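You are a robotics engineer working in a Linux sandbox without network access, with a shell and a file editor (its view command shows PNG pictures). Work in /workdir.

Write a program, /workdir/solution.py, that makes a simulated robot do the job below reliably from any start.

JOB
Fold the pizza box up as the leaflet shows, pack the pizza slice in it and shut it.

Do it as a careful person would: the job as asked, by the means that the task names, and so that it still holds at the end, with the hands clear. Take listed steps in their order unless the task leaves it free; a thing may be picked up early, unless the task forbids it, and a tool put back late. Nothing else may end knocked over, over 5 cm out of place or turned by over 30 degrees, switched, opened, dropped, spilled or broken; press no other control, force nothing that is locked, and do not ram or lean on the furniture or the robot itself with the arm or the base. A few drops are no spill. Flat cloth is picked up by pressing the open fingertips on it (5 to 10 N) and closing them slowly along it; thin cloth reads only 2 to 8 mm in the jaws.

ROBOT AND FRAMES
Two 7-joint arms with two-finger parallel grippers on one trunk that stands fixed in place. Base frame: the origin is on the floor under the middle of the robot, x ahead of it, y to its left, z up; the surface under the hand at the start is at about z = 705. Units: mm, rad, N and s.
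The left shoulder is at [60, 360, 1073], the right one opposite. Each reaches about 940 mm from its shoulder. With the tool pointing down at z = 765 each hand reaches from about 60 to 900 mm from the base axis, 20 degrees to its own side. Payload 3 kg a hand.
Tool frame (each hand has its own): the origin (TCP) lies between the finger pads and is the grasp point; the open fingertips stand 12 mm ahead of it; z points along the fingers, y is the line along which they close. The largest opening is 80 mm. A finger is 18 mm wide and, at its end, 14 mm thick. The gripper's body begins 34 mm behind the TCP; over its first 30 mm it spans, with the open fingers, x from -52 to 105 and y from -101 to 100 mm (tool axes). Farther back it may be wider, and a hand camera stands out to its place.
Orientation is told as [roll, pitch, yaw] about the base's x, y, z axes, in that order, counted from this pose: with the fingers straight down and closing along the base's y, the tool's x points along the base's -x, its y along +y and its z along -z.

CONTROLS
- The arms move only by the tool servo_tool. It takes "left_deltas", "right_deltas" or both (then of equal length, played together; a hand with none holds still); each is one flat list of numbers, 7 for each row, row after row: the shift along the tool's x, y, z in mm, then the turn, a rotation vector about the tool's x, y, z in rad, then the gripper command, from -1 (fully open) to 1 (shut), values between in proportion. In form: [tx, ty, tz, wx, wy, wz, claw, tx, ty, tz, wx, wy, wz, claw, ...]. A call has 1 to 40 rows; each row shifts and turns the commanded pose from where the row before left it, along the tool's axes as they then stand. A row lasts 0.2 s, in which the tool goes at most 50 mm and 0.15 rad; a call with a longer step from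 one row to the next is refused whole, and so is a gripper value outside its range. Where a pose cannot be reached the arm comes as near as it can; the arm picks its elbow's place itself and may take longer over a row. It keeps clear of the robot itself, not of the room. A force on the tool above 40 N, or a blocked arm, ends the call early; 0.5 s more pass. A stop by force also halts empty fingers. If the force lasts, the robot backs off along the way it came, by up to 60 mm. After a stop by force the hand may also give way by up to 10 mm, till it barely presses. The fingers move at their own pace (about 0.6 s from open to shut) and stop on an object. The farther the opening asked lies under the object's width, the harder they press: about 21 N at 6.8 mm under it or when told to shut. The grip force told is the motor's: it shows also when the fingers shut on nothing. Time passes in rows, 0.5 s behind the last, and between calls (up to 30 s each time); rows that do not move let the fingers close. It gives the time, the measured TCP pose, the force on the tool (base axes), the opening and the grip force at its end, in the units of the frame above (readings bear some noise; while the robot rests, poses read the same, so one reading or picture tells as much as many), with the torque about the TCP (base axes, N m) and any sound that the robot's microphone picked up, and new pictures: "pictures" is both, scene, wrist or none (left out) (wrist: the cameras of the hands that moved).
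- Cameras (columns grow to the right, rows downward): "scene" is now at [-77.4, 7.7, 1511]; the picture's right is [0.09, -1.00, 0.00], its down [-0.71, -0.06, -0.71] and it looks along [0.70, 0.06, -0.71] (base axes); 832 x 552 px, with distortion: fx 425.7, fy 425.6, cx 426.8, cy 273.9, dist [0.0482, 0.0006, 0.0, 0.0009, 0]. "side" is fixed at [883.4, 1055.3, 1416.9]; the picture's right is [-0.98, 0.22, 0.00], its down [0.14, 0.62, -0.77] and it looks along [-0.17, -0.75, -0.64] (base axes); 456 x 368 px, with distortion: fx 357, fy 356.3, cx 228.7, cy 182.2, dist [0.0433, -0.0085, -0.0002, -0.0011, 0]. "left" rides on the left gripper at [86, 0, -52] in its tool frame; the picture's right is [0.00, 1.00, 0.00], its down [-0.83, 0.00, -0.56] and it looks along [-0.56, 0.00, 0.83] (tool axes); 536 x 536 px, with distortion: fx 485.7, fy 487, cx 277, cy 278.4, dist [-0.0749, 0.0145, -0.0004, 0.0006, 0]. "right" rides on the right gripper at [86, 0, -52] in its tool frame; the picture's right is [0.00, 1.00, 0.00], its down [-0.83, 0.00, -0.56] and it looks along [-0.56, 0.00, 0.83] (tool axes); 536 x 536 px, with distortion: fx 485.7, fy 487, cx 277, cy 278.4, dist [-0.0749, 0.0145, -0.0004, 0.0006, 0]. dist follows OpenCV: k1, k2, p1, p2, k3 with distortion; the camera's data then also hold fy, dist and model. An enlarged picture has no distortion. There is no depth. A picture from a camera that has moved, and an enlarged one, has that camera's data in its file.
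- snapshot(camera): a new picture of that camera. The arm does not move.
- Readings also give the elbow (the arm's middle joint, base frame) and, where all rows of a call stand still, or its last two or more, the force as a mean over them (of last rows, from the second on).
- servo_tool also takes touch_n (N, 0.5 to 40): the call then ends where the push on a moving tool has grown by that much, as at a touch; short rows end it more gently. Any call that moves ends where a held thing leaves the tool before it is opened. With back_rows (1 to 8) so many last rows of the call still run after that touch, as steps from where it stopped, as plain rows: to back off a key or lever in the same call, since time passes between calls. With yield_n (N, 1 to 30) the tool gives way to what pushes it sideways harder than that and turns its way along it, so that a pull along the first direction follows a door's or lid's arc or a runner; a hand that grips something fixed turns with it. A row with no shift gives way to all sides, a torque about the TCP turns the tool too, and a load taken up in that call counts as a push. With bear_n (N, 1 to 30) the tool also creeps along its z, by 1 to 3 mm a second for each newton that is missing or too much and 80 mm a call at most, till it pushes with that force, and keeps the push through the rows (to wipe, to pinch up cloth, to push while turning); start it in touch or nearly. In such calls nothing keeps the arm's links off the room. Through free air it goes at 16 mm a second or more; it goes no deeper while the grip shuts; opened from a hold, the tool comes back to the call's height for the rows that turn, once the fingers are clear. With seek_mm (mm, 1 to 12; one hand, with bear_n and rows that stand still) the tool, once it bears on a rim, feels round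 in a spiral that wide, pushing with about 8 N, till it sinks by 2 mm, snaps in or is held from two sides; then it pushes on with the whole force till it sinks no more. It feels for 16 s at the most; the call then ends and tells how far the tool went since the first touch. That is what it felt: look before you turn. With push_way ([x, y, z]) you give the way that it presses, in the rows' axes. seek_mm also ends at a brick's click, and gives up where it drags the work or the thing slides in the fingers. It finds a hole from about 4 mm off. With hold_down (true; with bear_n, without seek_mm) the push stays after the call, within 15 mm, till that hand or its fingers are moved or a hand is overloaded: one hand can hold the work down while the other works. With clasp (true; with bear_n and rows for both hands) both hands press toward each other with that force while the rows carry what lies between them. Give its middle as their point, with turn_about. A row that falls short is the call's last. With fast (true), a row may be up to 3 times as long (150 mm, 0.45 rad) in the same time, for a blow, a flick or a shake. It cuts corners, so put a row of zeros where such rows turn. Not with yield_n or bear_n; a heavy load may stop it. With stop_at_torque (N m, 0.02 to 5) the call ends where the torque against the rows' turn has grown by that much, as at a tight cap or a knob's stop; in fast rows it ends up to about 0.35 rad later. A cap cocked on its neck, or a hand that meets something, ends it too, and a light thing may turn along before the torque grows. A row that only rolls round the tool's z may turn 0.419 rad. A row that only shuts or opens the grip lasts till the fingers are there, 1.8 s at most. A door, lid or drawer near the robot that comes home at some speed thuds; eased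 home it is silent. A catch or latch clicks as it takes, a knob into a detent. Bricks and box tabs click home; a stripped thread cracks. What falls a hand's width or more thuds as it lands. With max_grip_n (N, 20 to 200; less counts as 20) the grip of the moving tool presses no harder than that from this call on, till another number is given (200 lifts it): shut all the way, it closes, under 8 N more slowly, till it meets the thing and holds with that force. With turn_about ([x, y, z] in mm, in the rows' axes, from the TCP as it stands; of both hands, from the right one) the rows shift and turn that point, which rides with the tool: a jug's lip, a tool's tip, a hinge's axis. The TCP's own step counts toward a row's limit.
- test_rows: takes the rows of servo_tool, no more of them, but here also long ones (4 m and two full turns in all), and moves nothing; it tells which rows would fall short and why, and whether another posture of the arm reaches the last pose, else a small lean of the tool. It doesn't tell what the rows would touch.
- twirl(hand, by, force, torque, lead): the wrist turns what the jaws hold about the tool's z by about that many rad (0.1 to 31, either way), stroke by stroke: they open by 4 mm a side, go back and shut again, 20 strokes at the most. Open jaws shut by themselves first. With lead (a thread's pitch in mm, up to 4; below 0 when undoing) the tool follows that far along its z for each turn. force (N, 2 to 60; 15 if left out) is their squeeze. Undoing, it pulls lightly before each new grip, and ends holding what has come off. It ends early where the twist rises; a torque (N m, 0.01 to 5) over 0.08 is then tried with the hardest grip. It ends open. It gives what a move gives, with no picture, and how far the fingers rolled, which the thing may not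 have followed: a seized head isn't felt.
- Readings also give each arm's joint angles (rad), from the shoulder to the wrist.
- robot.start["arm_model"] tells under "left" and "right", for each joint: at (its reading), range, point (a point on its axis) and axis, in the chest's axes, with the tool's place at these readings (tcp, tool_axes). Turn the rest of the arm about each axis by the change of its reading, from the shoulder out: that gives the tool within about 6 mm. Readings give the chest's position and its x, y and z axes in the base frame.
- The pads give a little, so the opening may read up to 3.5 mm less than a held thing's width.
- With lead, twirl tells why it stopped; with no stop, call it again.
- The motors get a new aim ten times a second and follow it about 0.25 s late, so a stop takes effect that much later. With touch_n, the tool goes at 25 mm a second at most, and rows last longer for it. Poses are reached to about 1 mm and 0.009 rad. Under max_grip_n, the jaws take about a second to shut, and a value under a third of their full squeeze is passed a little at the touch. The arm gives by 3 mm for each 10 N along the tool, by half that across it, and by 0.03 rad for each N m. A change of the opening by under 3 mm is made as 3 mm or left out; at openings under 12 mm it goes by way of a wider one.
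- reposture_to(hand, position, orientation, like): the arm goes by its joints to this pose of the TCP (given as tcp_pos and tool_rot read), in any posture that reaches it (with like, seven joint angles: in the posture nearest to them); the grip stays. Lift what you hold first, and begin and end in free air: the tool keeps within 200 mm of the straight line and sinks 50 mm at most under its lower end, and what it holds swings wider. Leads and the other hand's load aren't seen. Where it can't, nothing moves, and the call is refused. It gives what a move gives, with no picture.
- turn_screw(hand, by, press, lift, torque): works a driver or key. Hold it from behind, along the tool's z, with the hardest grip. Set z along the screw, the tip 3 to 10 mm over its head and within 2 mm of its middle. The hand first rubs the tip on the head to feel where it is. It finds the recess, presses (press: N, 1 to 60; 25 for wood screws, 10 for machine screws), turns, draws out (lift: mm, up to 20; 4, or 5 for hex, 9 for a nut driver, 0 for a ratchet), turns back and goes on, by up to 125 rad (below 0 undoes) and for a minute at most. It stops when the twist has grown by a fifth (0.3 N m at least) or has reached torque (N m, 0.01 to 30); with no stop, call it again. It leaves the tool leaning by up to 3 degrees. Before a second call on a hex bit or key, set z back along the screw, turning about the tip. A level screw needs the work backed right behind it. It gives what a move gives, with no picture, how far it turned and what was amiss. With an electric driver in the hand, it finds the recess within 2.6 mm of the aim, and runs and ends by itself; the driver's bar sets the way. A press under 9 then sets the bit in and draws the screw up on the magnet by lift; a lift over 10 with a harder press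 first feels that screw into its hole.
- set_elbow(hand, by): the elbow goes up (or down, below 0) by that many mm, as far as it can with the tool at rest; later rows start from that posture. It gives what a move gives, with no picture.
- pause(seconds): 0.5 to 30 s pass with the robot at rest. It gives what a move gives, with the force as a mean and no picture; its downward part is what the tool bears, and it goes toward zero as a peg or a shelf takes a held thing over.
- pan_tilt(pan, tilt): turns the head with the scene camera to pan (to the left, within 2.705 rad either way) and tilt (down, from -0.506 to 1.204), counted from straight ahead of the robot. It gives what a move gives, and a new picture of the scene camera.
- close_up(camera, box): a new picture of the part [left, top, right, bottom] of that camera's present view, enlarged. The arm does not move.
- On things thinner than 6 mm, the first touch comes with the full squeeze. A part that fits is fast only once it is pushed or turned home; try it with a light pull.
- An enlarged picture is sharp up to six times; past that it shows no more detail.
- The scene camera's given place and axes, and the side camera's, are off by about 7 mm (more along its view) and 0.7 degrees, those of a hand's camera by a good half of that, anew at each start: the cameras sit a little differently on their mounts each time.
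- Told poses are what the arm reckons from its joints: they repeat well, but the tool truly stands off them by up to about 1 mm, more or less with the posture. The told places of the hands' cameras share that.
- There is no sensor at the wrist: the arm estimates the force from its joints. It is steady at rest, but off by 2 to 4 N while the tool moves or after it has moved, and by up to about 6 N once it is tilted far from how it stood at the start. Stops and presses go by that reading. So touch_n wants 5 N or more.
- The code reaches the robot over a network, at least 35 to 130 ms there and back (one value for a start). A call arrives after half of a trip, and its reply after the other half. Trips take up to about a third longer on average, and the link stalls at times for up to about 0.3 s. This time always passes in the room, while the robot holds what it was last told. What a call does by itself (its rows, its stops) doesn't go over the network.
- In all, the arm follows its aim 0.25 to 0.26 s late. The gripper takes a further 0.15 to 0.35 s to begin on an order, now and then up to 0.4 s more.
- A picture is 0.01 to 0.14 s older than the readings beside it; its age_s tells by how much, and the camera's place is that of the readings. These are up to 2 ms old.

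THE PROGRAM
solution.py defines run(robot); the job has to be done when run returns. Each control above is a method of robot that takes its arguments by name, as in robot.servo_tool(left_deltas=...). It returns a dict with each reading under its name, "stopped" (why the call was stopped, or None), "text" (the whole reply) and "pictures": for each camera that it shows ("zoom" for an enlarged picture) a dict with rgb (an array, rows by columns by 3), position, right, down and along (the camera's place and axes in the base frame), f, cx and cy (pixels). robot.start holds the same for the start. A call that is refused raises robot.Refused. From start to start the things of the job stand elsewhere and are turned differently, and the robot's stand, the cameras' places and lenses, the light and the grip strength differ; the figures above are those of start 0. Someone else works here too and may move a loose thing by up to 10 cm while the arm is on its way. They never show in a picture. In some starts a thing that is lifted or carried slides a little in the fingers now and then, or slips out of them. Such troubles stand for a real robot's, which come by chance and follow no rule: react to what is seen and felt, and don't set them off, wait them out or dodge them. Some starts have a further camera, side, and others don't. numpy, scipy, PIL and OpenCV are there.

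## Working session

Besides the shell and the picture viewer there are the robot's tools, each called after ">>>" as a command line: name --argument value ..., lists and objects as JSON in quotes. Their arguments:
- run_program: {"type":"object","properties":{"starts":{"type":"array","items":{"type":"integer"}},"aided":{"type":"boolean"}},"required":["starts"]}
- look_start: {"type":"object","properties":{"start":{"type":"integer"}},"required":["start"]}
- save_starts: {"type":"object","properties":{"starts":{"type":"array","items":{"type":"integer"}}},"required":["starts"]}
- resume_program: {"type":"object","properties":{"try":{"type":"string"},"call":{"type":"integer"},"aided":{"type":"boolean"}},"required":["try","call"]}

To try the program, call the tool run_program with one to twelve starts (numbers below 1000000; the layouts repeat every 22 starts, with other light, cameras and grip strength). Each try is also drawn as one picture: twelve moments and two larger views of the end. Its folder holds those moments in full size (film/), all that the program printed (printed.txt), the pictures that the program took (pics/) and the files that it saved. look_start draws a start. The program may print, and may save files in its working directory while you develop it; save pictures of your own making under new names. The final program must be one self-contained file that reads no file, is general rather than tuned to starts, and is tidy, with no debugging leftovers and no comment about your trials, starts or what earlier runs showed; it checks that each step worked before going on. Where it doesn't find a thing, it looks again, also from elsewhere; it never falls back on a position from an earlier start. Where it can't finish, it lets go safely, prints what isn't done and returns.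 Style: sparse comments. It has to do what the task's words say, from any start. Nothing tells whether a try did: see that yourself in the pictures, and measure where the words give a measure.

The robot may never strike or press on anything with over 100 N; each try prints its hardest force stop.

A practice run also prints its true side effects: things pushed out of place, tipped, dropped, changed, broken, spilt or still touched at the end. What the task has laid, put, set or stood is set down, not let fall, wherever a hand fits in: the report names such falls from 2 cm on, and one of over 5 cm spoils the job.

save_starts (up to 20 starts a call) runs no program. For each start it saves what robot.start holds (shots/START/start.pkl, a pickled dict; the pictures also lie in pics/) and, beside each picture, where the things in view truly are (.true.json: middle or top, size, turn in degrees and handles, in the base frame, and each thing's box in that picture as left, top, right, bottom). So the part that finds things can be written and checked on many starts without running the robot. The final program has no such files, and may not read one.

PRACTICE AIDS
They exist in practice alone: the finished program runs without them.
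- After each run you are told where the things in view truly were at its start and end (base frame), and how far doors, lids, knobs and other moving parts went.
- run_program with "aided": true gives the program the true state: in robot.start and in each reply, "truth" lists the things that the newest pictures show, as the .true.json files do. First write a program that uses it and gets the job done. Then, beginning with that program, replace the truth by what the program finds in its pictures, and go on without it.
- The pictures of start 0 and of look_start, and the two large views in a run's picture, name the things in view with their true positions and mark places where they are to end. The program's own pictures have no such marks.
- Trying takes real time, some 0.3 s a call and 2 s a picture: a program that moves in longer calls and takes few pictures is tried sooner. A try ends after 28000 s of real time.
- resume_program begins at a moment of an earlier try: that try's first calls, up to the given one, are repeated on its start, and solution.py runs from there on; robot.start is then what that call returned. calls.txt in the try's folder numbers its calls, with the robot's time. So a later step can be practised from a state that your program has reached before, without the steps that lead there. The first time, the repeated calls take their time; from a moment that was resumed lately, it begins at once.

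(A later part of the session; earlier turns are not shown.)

View /tmp/c.png

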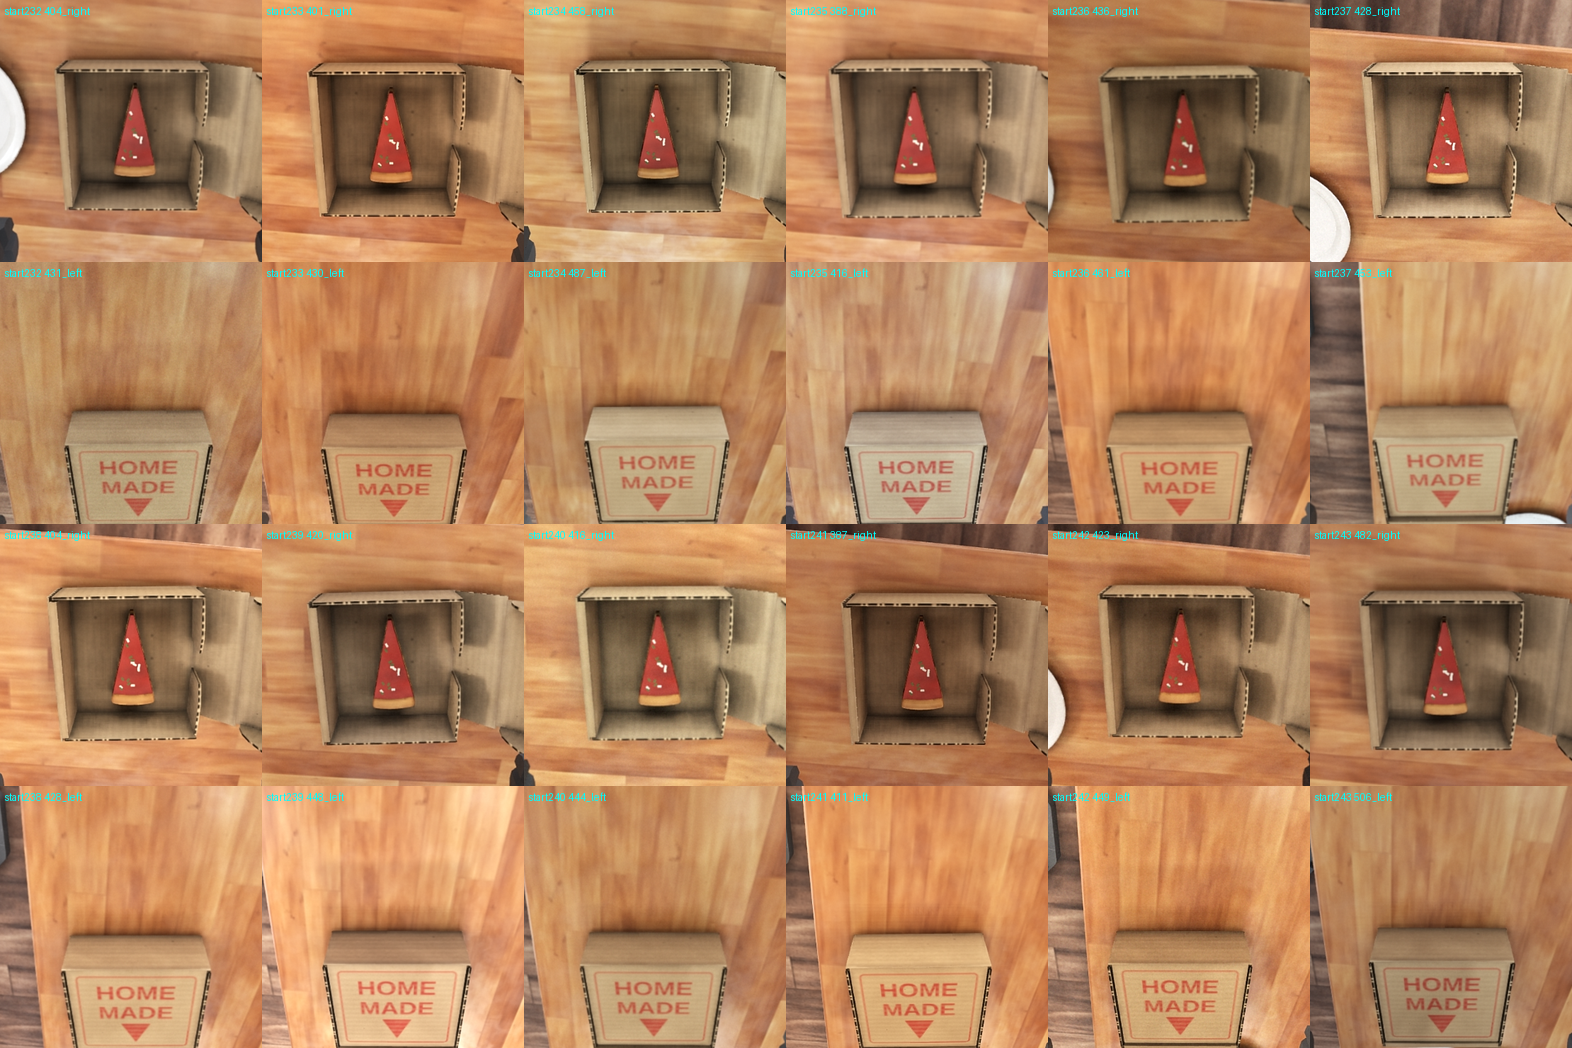

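```bash
cd /workdir; cat src/c_rig.py
```

```text
# ---------------------------------------------------------------- moving

TCP, TIP = vec(0, 0, 0), vec(0, 0, 12)
LENS, GAZE = vec(86, 0, -52), vec(-0.56, 0, 0.83)
OPEN = 80


class Aim(NamedTuple):
    """A pose of the TCP, with the opening to ask for and the length of the rows that lead there."""
    place: np.ndarray
    axes: np.ndarray
    gap: float = None
    step: float = 40

    def but(self, up=0, **changes):
        return self._replace(place=self.place + up * Z, **changes)

    def at_least(self, height):
        return self.but(up=max(0, TABLE + height - self.place[2]), step=40)

    def heading(self, hand):
        """The yaw, counted within the range of that arm's wrist."""
        x, y = self.place[:2] - SHOULDER[hand]
        least = np.degrees(np.arctan2(y, x)) - (225 if hand == 'left' else 135)
        z, w = Rotation.from_matrix(self.axes @ DOWN).as_quat()[2:]
        return (np.degrees(2 * np.arctan2(z, w)) - least) % 360 + least


def twist(start, end):
    return Rotation.from_matrix(start.axes.T @ end.axes).as_rotvec()


def elbow_motion(model, joints, hand):
    """How far the elbow is swung outward, and the joint motion that swings it on with the tool at rest."""
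    R, t, points, axes = np.eye(3), np.zeros(3), [], []
    for point, axis, change in zip(np.array(model['point']), np.array(model['axis']), joints - model['at']):
        points.append(R @ point + t)
        axes.append(R @ axis)
        Q = turn(*axis * np.degrees(change))
        R, t = R @ Q, t + R @ (point - Q @ point)
    points, axes = np.array(points), np.array(axes)
    line, elbow = points[4] - points[0], points[3] - points[0]
    line *= (-1 if hand == 'left' else 1) / np.linalg.norm(line)
    motion = np.linalg.svd(np.c_[np.cross(points, axes) / 300, axes].T)[2][-1]
    shift = motion[:3] @ np.cross(axes[:3], points[3] - points[:3])
    outward = np.cross(line, Z)
    swivel = np.degrees(np.arctan2(elbow @ outward, elbow @ np.cross(outward, line)))
    return swivel, motion * np.sign(shift @ np.cross(line, elbow))


class Rig:
    """Leads the hands along lists of aims, given in the frame of the box."""

    def __init__(self, robot):
        self.robot, self.now = robot, robot.start
        self.pose = None
        self.aim = {hand: self.measured(hand).but(gap=min(self.gap(hand), OPEN)) for hand in HANDS}
        self.strained = set()
        self.swivel = {'left': 36, 'right': 14}
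        self.clicks = 0

    def measured(self, hand):
        R = Rotation.from_euler('xyz', self.now[hand + '_tool_rot']).as_matrix() @ DOWN
        return Aim(vec(*self.now[hand + '_tcp_pos']), R)

    def sync(self, hand):
        self.aim[hand] = self.measured(hand).but(gap=self.aim[hand].gap)

    def gap(self, hand):
        return self.now[hand + '_finger_gap']

    def tip(self, hand, tool=TIP):
        (B, o), now = frame(self.pose), self.measured(hand)
        return B.T @ (now.place + now.axes @ tool - o)

    def force(self, hand):
        return frame(self.pose)[0].T @ self.now[hand + '_contact_force']

    def at(self, point, R, tool=TIP, pose=None, **how):
        """The aim that puts a point of the tool on a point of the box (or of the thing at pose)."""
        B, o = frame(self.pose if pose is None else pose)
        return Aim(o + B @ (point - R @ tool), B @ R, **how)

    def rows(self, hand, way):
        rows = [self.aim[hand]]
        for aim in way:
            last = rows[-1]
            shift, w = aim.place - last.place, twist(last, aim)
            count = np.ceil(max(np.linalg.norm(shift) / aim.step, np.linalg.norm(w) / 0.13, 1) - 1e-6)
            gap = last.gap if aim.gap is None else aim.gap
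            rows += [Aim(last.place + s * shift, last.axes @ turn(*np.degrees(s * w)), gap)
                     for s in np.arange(1, count + 1) / count]
        return rows[1:]

    def play(self, ways, may_slip=False, **options):
        rows = {hand: self.rows(hand, way) for hand, way in ways.items()}
        count = max(map(len, rows.values()))
        for first in range(0, count, 40):
            before, deltas = dict(self.aim), {hand + '_deltas': [] for hand in rows}
            for i in range(first, min(first + 40, count)):
                for hand in rows:
                    last, aim = before[hand], rows[hand][min(i, len(rows[hand]) - 1)]
                    row = *last.axes.T @ (aim.place - last.place), *twist(last, aim), 1 - aim.gap / 40
                    deltas[hand + '_deltas'] += map(float, row)
                    before[hand] = aim
            self.now = self.robot.servo_tool(**deltas, pictures='none', **options)
            self.aim = before
            self.clicks += self.now['text'].count('click')
            short = max(np.linalg.norm(self.measured(hand).place - self.aim[hand].place) for hand in rows)
            stretched = 'out of reach' in self.now['text']
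            if self.now['stopped'] or stretched or 'bear_n' in options:
                for hand in rows:
                    self.sync(hand)
                    self.strained.add(hand)
            if self.now['stopped']:
                if may_slip and 'held thing' in self.now['text']:
                    return
                raise Trouble(self.now['stopped'])
            if stretched and short > 8 and 'bear_n' not in options:
                raise Trouble('the arm does not reach')

    def move(self, hand, *way, **options):
        self.play({hand: way}, **options)

    def pause(self, seconds):
        self.now = self.robot.pause(seconds=seconds)

    def keep_elbow(self, hand):
        """The arms do not avoid each other; with the elbows out, their forearms stay apart."""
        model, joints = self.robot.start['arm_model'][hand], np.array(self.now[hand + '_joint angles'])
        way = self.swivel[hand] - elbow_motion(model, joints, hand)[0]
        if -25 < way < 12 or joints[1] < 0.2:  # drawn in, the shoulder would turn the wrong way round
            return
        low, high = np.array(model['range']).T
        path = []
        for _ in range(120):
            swivel, motion = elbow_motion(model, joints, hand)
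            joints = joints + 0.04 * np.sign(way) * motion
            if way * (self.swivel[hand] - swivel) < 0 or (joints < low).any() or (joints > high).any():
                break
            path.append(joints)
        place = {'position': self.now[hand + '_tcp_pos'], 'orientation': self.now[hand + '_tool_rot']}
        for joints in path[::-20][::-1]:
            self.now = self.robot.reposture_to(hand=hand, like=joints.tolist(), **place)
            self.sync(hand)

    def swing(self, hand, goal, height=150):
        """Up, over and round to above a goal, no lower than height."""
        if hand in self.strained:
            start = self.aim[hand].but(up=25, step=13)
            self.move(hand, start, start.at_least(height))
            self.sync(hand)
        start, goal = self.aim[hand].at_least(height), goal.at_least(height)
        a, b = start.heading(hand), goal.heading(hand)
        between = [Aim(start.place + s * (goal.place - start.place), ori(a + s * (b - a)), goal.gap)
                   for s in np.linspace(0, 1, int(abs(b - a) // 100) + 2)[1:-1]]
        self.move(hand, start, *between, goal)
        if hand in self.strained:
            self.sync(hand)
            self.strained.discard(hand)
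        self.keep_elbow(hand)

    def bear(self, hand, force, rows=12, **options):
        self.move(hand, *[self.aim[hand]] * rows, bear_n=force, **options)

    def bear_down(self, hand, force, stay):
        self.bear(hand, force, 8, hold_down=stay, push_way=(-self.aim[hand].axes[2]).tolist())

    def press(self, hand, point, R, force, gap=OPEN, stay=True):
        """Put the fingertips on the card and bear down."""
        lowest = 8 * abs(R[2, 0]) + (gap / 2 + 13) * abs(R[2, 1])
        spot = self.at(point + lowest * Z, R, gap=gap)
        self.swing(hand, spot.but(up=100))
        self.move(hand, spot.but(up=12, step=25), spot.but(up=1, step=5))
        self.bear_down(hand, force, stay)
        if abs(self.tip(hand)[2] - lowest - point[2]) > 5:
            raise Trouble('the fingers did not come to rest on the card')

    def pinch(self, hand, grip, opening, thickness=(1.2, 5)):
        """Come down astride a standing panel and shut the jaws on it."""
        self.swing(hand, grip.but(up=45, gap=opening), 110)
        self.move(hand, grip.but(up=45, step=40), grip.but(step=20), grip.but(gap=0), max_grip_n=20)
        self.move(hand, *[grip] * 3)
        if not thickness[0] < self.gap(hand) < thickness[1]:
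            raise Trouble('the jaws did not close on the card')

    def let_go(self, hand, opening, rise=50):
        here = self.aim[hand].but(gap=opening)
        self.move(hand, *[here] * 3, here.but(up=rise))
```

```bash
cd /workdir; sed -n 1,380p src/d_job.py
```

```text
# ---------------------------------------------------------------- the job

MIDDLE = vec(650, 150, 0)

# name: point on the crease, way to the free edge, length, the tool's axes for prying and for pushing
EDGES = {
    'near': (vec(-76.5, -35, 0), -U, 59.3, ori(-90, 5, 2), ori(-90, 0, 2)),
    'far': (vec(76.5, -35, 0), U, 59.3, ori(-90, -5, 2), ori(-90, 0, 2)),
    'top': (vec(0, -136.5, 0), -V, 61, ori(0, 0, 5), ori(0)),
    'near_wing': (vec(-72, 234, 0), -U, 50.5, ori(-90, 5, 5), ori(-90, 0, 5)),
    'far_wing': (vec(72, 234, 0), U, 50.5, ori(-90, -5, 5), ori(-90, 0, 5)),
    'flap': (vec(0, 271, 0), V, 49.5, ori(0, 0, -5), ori(-90, 0, 10))}

# hand, point on the card, the tool's axes, opening
ON_INNER = 'right', vec(0, -168, 3), ori(90, 0, -15), OPEN
ON_INNER_END = 'right', vec(0, -182, 3), ori(90, 0, -18), OPEN
ON_LID = 'left', vec(0, 160, 3), ori(-90, 0, 24), OPEN
OVER_TRAY = 'right', vec(0, 152, 3), ori(90, 0, -25), 44
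ON_WALL = 'right', vec(86, -66, 62), ori(90, 0, -28), OPEN

# hand, the v looked at, the tool's yaw and lean
FROM_BEHIND = 'left', 90, -90, 0
FROM_FRONT = 'right', -60, 90, 0
AT_LID = 'left', 240, -90, 0
AT_FLAP = 'left', 245, 0, 12
AT_BACK = 'left', 150, 0, 12
AT_TRAY = 'right', 0, 0, 14
AT_INNER = 'right', -95, 0, 12
GLANCES = (0, 400), (20, 480), (-20, 480)  # turned aside, and from how far
HAND_BODY = vec(*[(x, y, z) for x in (-40, 40) for y in (-105, 105) for z in range(-270, 0, 60)])
BACK_CREASE = vec(0, 74.1, 1.5)
SLICE_WIDTH, SLICE_GRIP, BOX_FLOOR = 35.3, 28.5, 3.5


def close(pose, other, mm, degrees):
    return np.hypot(*(pose - other)[:2]) < mm and abs(sin(pose[2] - other[2])) < sin(degrees)


def roomiest(yaws, spare):
    """The pose of the box that leaves the most to spare; spare(spot) lists the margins in mm."""
    x, y, yaw = np.meshgrid(np.arange(450, 780, 5.0), np.arange(-100, 350, 5.0), yaws)

    def spot(u, v):
        return x + 1j * y + (u + 1j * v) * np.exp(1j * np.radians(yaw))

    best = (np.exp(-np.array(spare(spot)) / 12).sum(0) + 0.003 * np.abs(yaw)).argmin()
    return vec(x.flat[best], y.flat[best], yaw.flat[best])


def tray_place(plate, edge):
    """Where both hands reach the sides and ears, clear of the plate."""
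    left, right, plate = (complex(*p) for p in (SHOULDER['left'], SHOULDER['right'], plate))
    return roomiest(np.arange(-15, 11, 2.5), lambda spot: [
        780 - abs(spot(47, -38) - right), 780 - abs(spot(146, -35) - left), abs(spot(-150, -35) - left) - 320,
        *[abs(spot(*p) - plate) - 95 for p in ((-72, -200), (72, -200), (0, -240))],
        abs(spot(0, -290) - plate) - 75, spot(0, 0).imag - 125, 825 - abs(spot(0, 63) - right),
        *[spot(-62, v).real - edge for v in (-182, 160)]])


def lid_place(plate, edge):
    """Where the right hand can hold the lid down while the left one reaches its wings."""
    left, right, plate = (complex(*p) for p in (SHOULDER['left'], SHOULDER['right'], plate))
    return roomiest([5], lambda spot: [
        820 - abs(spot(-13, 152) - right), 780 - abs(spot(86, -66) - right), abs(spot(-130, 234) - left) - 330,
        *[abs(spot(u, -76) - plate) - 115 for u in (-77, 0, 77)], spot(0, 0).imag - max(plate.imag + 100, 30),
        *[spot(*p).real - edge for p in ((-80, -74), (-80, 74), (-60, 234))], edge + 210 - spot(0, 0).real])


class Job(Rig):

    def __init__(self, robot):
        super().__init__(robot)
        self.mounts = {hand: np.zeros(6) for hand in HANDS}
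        self.folds = dict.fromkeys(PANELS, 0.0)
        self.plate = self.edge = self.holding = self.last_look = None
        self.laid = False

    def steps(self):
        return [('finding the blank, the plate and the table edge', self.survey),
                ('sliding the blank to where both hands reach', self.place_blank),
                ('the near side', lambda: self.fold_side('near')),
                ('the far side', lambda: self.fold_side('far')),
                ('the far back ear', lambda: self.fold_ear('far_back', ON_INNER_END, -90, 148)),
                ('the near back ear', lambda: self.fold_ear('near_back', ON_INNER_END, -90, 148)),
                ('the near front ear', lambda: self.fold_ear('near_front', ON_LID, 90, 145)),
                ('the far front ear', lambda: self.fold_ear('far_front', ON_LID, 90, 145)),
                ('the front wall', self.raise_front),
                ('the inner wall', self.roll_inner),
                ('moving the tray to where both hands reach', self.hold_lid),
                ('the near wing', lambda: self.fold_wing('near_wing')),
                ('the far wing', lambda: self.fold_wing('far_wing')),
                ('the flap', self.fold_flap),
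                ('the back wall', self.raise_back),
                ('packing the slice', self.pack),
                ('shutting the lid', self.shut)]

    # ------------------------------------------------------------ looking

    def view(self, hand):
        view = View(self.robot.snapshot(camera=hand)['pictures'][hand], hand, self.mounts[hand])
        other = self.measured(OTHER[hand])
        view.hide(other.place + HAND_BODY @ other.axes.T)
        return view

    def go(self, hand, v, yaw, lean, distance=400, pose=None):
        """Take a hand to where its camera looks at the box (or at the thing at pose)."""
        R = turn(0, 0, yaw) @ ori(0, lean)
        clear = 240 if hand == 'left' and self.folds['back'] else 150
        self.swing(hand, self.at(v * V, R, LENS + distance * GAZE, pose, gap=OPEN), clear)

    def look(self, hand, *where, **how):
        self.go(hand, *where, **how)
        return self.view(hand)

    def locate(self, view, unsure=(), span=130, twist=35):
        """Follow the box from where it was; where that fits badly, search round about."""
        unsure = [*unsure, *(name for name in ('front', 'back') if 0 < self.folds[name] < 80)]
        only = sorted(set(PANELS) - family(unsure))
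        pose, quality = fit([view], self.pose, self.folds, only, near=True)
        if quality < 0.85:
            found = search(view, self.pose, self.folds, only, span, twist)
            if found[1] > min(max(quality + 0.1, 0.78), quality + 0.45):
                pose, quality = found
        if quality > 0.45:
            self.pose = pose
        view.learn(self.pose, self.folds)
        return quality

    def see(self, lookout, **limits):
        """Find the box anew, and the angle of each named panel, up to its limit."""
        self.last_look = lookout, limits
        hand, v, yaw, lean = lookout
        unsure = [name for name in limits if self.folds[name] > 45]
        for aside, distance in GLANCES:
            view = self.look(hand, v, yaw + aside, lean, distance)
            if self.locate(view, unsure, *((24, 5) if self.holding else ())) > 0.45 or self.holding:
                break
        else:
            raise Trouble('the box is not to be seen')
        for name, limit in limits.items():
            self.folds[name] = read_angle(view, self.pose, self.folds, name, np.arange(limit, -1, -2.0))
        return view

    def watch(self):
        """Make sure, with the left hand's camera as it stands, that the box has not been moved."""
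        before = self.pose
        if self.locate(self.view('left')) < 0.25 or not close(self.pose, before, 9, 3):
            raise Trouble('the box has been moved')

    def find_blank(self):
        """The blank's known size also tells how far the left camera sits off along its view."""
        hand, v, yaw, lean = FROM_BEHIND
        for aside, distance in GLANCES:
            view, mounts = self.look(hand, v, yaw + aside, lean, distance), dict(self.mounts)
            pose, quality = fit([view], search(view, self.pose, self.folds)[0], self.folds, PANELS, mounts)
            if quality > 0.6:
                self.pose, self.mounts = pose, mounts
                return
        raise Trouble('the blank is not to be seen')

    def survey(self):
        self.pose = MIDDLE
        if self.locate(self.view('left'), span=170) < 0.6:
            self.find_blank()
        self.plate = self.edge = None
        for back, y in ((70, -180), (140, -150), (10, -250), (30, -90)):
            view = self.look('right', 0, 0, 19, 420, pose=(self.pose[0] - back, y, 0))
            piece = find_slice(view, PLATE_FLOOR)
            if self.plate is None and piece is not None:
                self.plate = find_plate(view, piece)
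            if self.plate is not None:
                self.edge = find_table_edge(view, self.plate)
            if self.edge:
                return
        raise Trouble('the plate or the edge of the table is not to be seen')

    def calibrate(self):
        """Work out how the cameras sit on the hands, from views of the blank from three sides."""
        views = [self.look(*lookout) for lookout in (
            ('left', 170, 60, 0), ('left', 130, -15, 12), FROM_BEHIND,
            ('right', -110, -45, 12), ('right', -70, 15, 12), FROM_FRONT)]
        mounts = dict(self.mounts)
        pose, quality = fit(views, self.pose, self.folds, PANELS, mounts)
        if quality < 0.5:
            raise Trouble('the views of the blank do not agree')
        self.pose, self.mounts = pose, mounts

    # ------------------------------------------------------------ holding and shifting

    def hold(self, spot, force):
        """One hand keeps the card down; the hand that did so before stays till it is needed."""
        hand, point, R, gap = spot
        if self.holding is not spot:
            self.press(hand, point, R, force, gap)
        elif abs(self.force(hand)[2] - force) > 7:
            self.bear_down(hand, force, True)
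        self.holding = spot

    def slide(self, goal):
        spots = {'left': (vec(0, 215, 3), ori(-90)), 'right': (vec(-45, -100, 3), ori(0, -15))}
        for hand, (point, R) in spots.items():
            self.press(hand, point, R, 8, gap=0, stay=False)
        change = 1.08 * (goal - self.pose)  # the fingertips slip a little on the card
        count = 3 + int((np.hypot(*change[:2]) + 4 * abs(change[2])) // 14)
        poses = [self.pose + change * i / count for i in range(1, count + 1)]
        ways = {hand: [self.at(vec(*point[:2], self.tip(hand)[2]), R, pose=pose) for pose in poses]
                for hand, (point, R) in spots.items()}
        self.pose = goal
        self.play(ways, bear_n=8)
        self.go(*FROM_FRONT)

    def place_blank(self):
        goal = tray_place(self.plate, self.edge)
        for _ in range(4):
            self.find_blank()
            if close(self.pose, goal, 12, 3):
                self.calibrate()
                self.last_look = FROM_BEHIND, {}
                self.hold(ON_INNER, 25)
                return self.watch()
            self.slide(goal)
        raise Trouble('the blank does not follow the hands')

    def place_tray(self):
        """Drag the tray by its front wall."""
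        goal, wall = lid_place(self.plate, self.edge), vec(0, -70.6, 26)
        self.holding = None
        for _ in range(3):
            self.see(FROM_BEHIND)
            if close(self.pose, goal, 15, 6):
                return
            self.swing('right', self.at(wall, ori(0), gap=30), 110)
            self.watch()
            self.pinch('right', self.at(wall, ori(0)), 30, (7, 11))
            self.pose = goal
            self.move('right', self.at(wall + 0.5 * Z, ori(0), step=12), self.at(wall, ori(0)))
            self.let_go('right', 24, 70)
        raise Trouble('the tray does not follow the hand')

    def hold_lid(self):
        self.place_tray()
        self.see(AT_LID)
        self.hold(OVER_TRAY, 24)
        self.watch()

    # ------------------------------------------------------------ folding

    def pry(self, hand, name, to=75):
        """Raise a flat panel by the friction of the shut fingers on its edge."""
        crease, way, length, R, _ = EDGES[name]
        face = vec(0, -14 * np.sign(R[:, 1] @ way), 12)

        def at(r, z, step=40):
            return self.at(crease + r * way + z * Z, R, face, gap=0, step=step)

        self.swing(hand, at(length + 10, 80), 100)
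        self.move(hand, at(length + 7, 10, 25), at(length + 6, -3, 2))
        z = floor = self.tip(hand, face)[2]
        r = length + 3
        for _ in range(5):
            self.move(hand, at(r + 3, z, 1.5), at(r, z, 1.5))
            idle = self.force(hand) @ way
            while self.force(hand) @ way - idle < 9 and r > length - 19:
                r -= 1.5
                z -= max(0, self.tip(hand, face)[2] - floor - 0.3)
                self.move(hand, at(r, z, 1.5))
            here = self.tip(hand, face)
            reached = (here - crease) @ way
            hangs_at_edge = here[2] < -0.5 and abs(at(length, 0).place[0] - self.edge) < 28
            if reached < length + 1.5 and not hangs_at_edge:
                break
            floor, r = max(here[2] + 0.9, 1.2), reached + 1  # caught on the edge of the table
            z += floor - here[2]
        else:
            raise Trouble('the fingers do not get to the edge of the card')
        arm = length - 3
        self.move(hand, *[at(r - arm * (1 - cos(t)), z + arm * sin(t), 1.5 if t <= 10 else 2.5)
                          for t in range(5, to + 1, 5)])
        self.move(hand, *[at((length + 4) * cos(t), (length + 4) * sin(t), 10)
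                          for t in np.linspace(to - 10, 30, 4)], at(length + 15, 32))
        self.folds[name] = 0.45 * to

    def push(self, hand, name, to, seconds, force=0):
        """Bend a raised panel well past upright and keep it there; card springs back by two fifths."""
        crease, way, length, _, R = EDGES[name]
        start = min(self.folds[name], 34)
        depth = min(length / 4, length * sin(start) - 8)
        side = -np.round(R.T @ way)

        def at(r, t, out=0, step=40):
            touch = side * (14 + depth / 3 if side[1] else 9.5) + TIP - depth * Z
            if t > 108:
                touch, r = side * (14 if side[1] else 6) + TIP, r - 0.9 * depth
            radial, normal = way * cos(t) + Z * sin(t), Z * cos(t) - way * sin(t)
            return self.at(crease + r * radial + 1.5 * (Z - normal) + out * way, R, touch, gap=0, step=step)

        self.swing(hand, at(length, start + 15, 30), 90)
        self.move(hand, at(length, start + 15, 30, 15), at(length, start, 12, 10))
        self.move(hand, *[at(length - 1, t, step=5) for t in np.linspace(start, to, 16)])
        if force:
            self.bear(hand, force, 15)
            if not 13 < self.tip(hand)[2] < 34:
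                self.folds[name] = 60
                raise Trouble('the fingers did not bear on the panel')
        self.pause(seconds)
        self.folds[name] = rest = 0.6 * (to + 0.4 * force)
        self.move(hand, *[at(length, t, step=8) for t in np.linspace(to, rest - 15, 7)],
                  at(length, rest - 15, 20))

    def stand_up(self, name, lookout, *pushing):
        """Pry a panel off the table if it still lies there, then push it over."""
        if self.folds[name] < 16:
            self.pry(lookout[0], name)
            self.expect(name, lookout, 16)
        self.push(lookout[0], name, *pushing)

    def expect(self, name, lookout, least):
        self.see(lookout, **{name: self.folds[name]})
        if self.folds[name] < least:
            raise Trouble(f'the panel has stayed at {self.folds[name]:.0f} degrees')

    def fold_side(self, name):
        self.hold(ON_INNER, 25)
        self.stand_up(name, FROM_BEHIND, 138, 6, 24)
        self.folds.update({name + '_front': -11, name + '_back': -11})  # bent out by the floor
        self.see(FROM_BEHIND)

    def fold_ear(self, name, held_at, yaw, to):
        self.hold(held_at, 12)
        hand = OTHER[held_at[0]]
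        side, hinge = PANELS[name][:2]
        grip = vec(*np.sign(hinge) * (127.5, 114.7), 1.5)
        held = placed(name, {side: 90})[0].T @ ori(yaw)

        def at(angle, upright=89):
            R, t = placed(name, {side: upright, name: angle})
            return self.at(R @ grip + t, R @ held, TCP)

        start, rest = self.folds[name], 0.6 * to
        self.pinch(hand, at(start, self.folds[side]), 40)
        self.move(hand, at(start), *map(at, np.linspace(start, to, 20)))
        self.pause(8)
        self.folds[name] = rest
        self.move(hand, *map(at, np.linspace(to, rest, 8)), at(rest, self.folds[side]))
        self.let_go(hand, 24)

    def raise_front(self):
        """Stand the inner wall up, then pull the front wall up by it."""
        self.hold(ON_LID, 22)
        if not self.folds['top']:
            self.see(AT_INNER)
        self.stand_up('top', AT_INNER, 140, 8)
        self.see(AT_INNER)
        held = placed('inner', {'top': 90})[0].T @ ori(0)

        def at(front, slope, step=40):
            R, t = placed('inner', {'front': front, 'top': (slope - front) / 2, 'inner': (slope - front) / 2})
            return self.at(R @ vec(0, -190, 1.5) + t, R @ held, TCP, step=step)

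        self.pinch('right', at(0, 80), 60)
        self.move('right', *[at(93 * s, 78 + 34 * s, 5) for s in np.linspace(0, 1, 13)])
        self.pause(8)
        self.folds.update(front=50, top=29, inner=29)
        self.move('right', *[at(front, 112) for front in np.linspace(93, 55, 5)])
        self.let_go('right', 40, 40)

    def roll_inner(self):
        """One finger backs the front wall while the other rolls the inner wall down into the slots."""
        self.last_look = FROM_BEHIND, {}
        self.hold(ON_LID, 22)

        def at(v, z, lean, gap, step=40):
            return self.at(vec(0, v, z), ori(0, 0, -lean), vec(0, -gap / 2, 12), gap=gap, step=step)

        def move(*way, **options):
            self.move('right', *way, may_slip=True, **options)

        def seat(opening):
```

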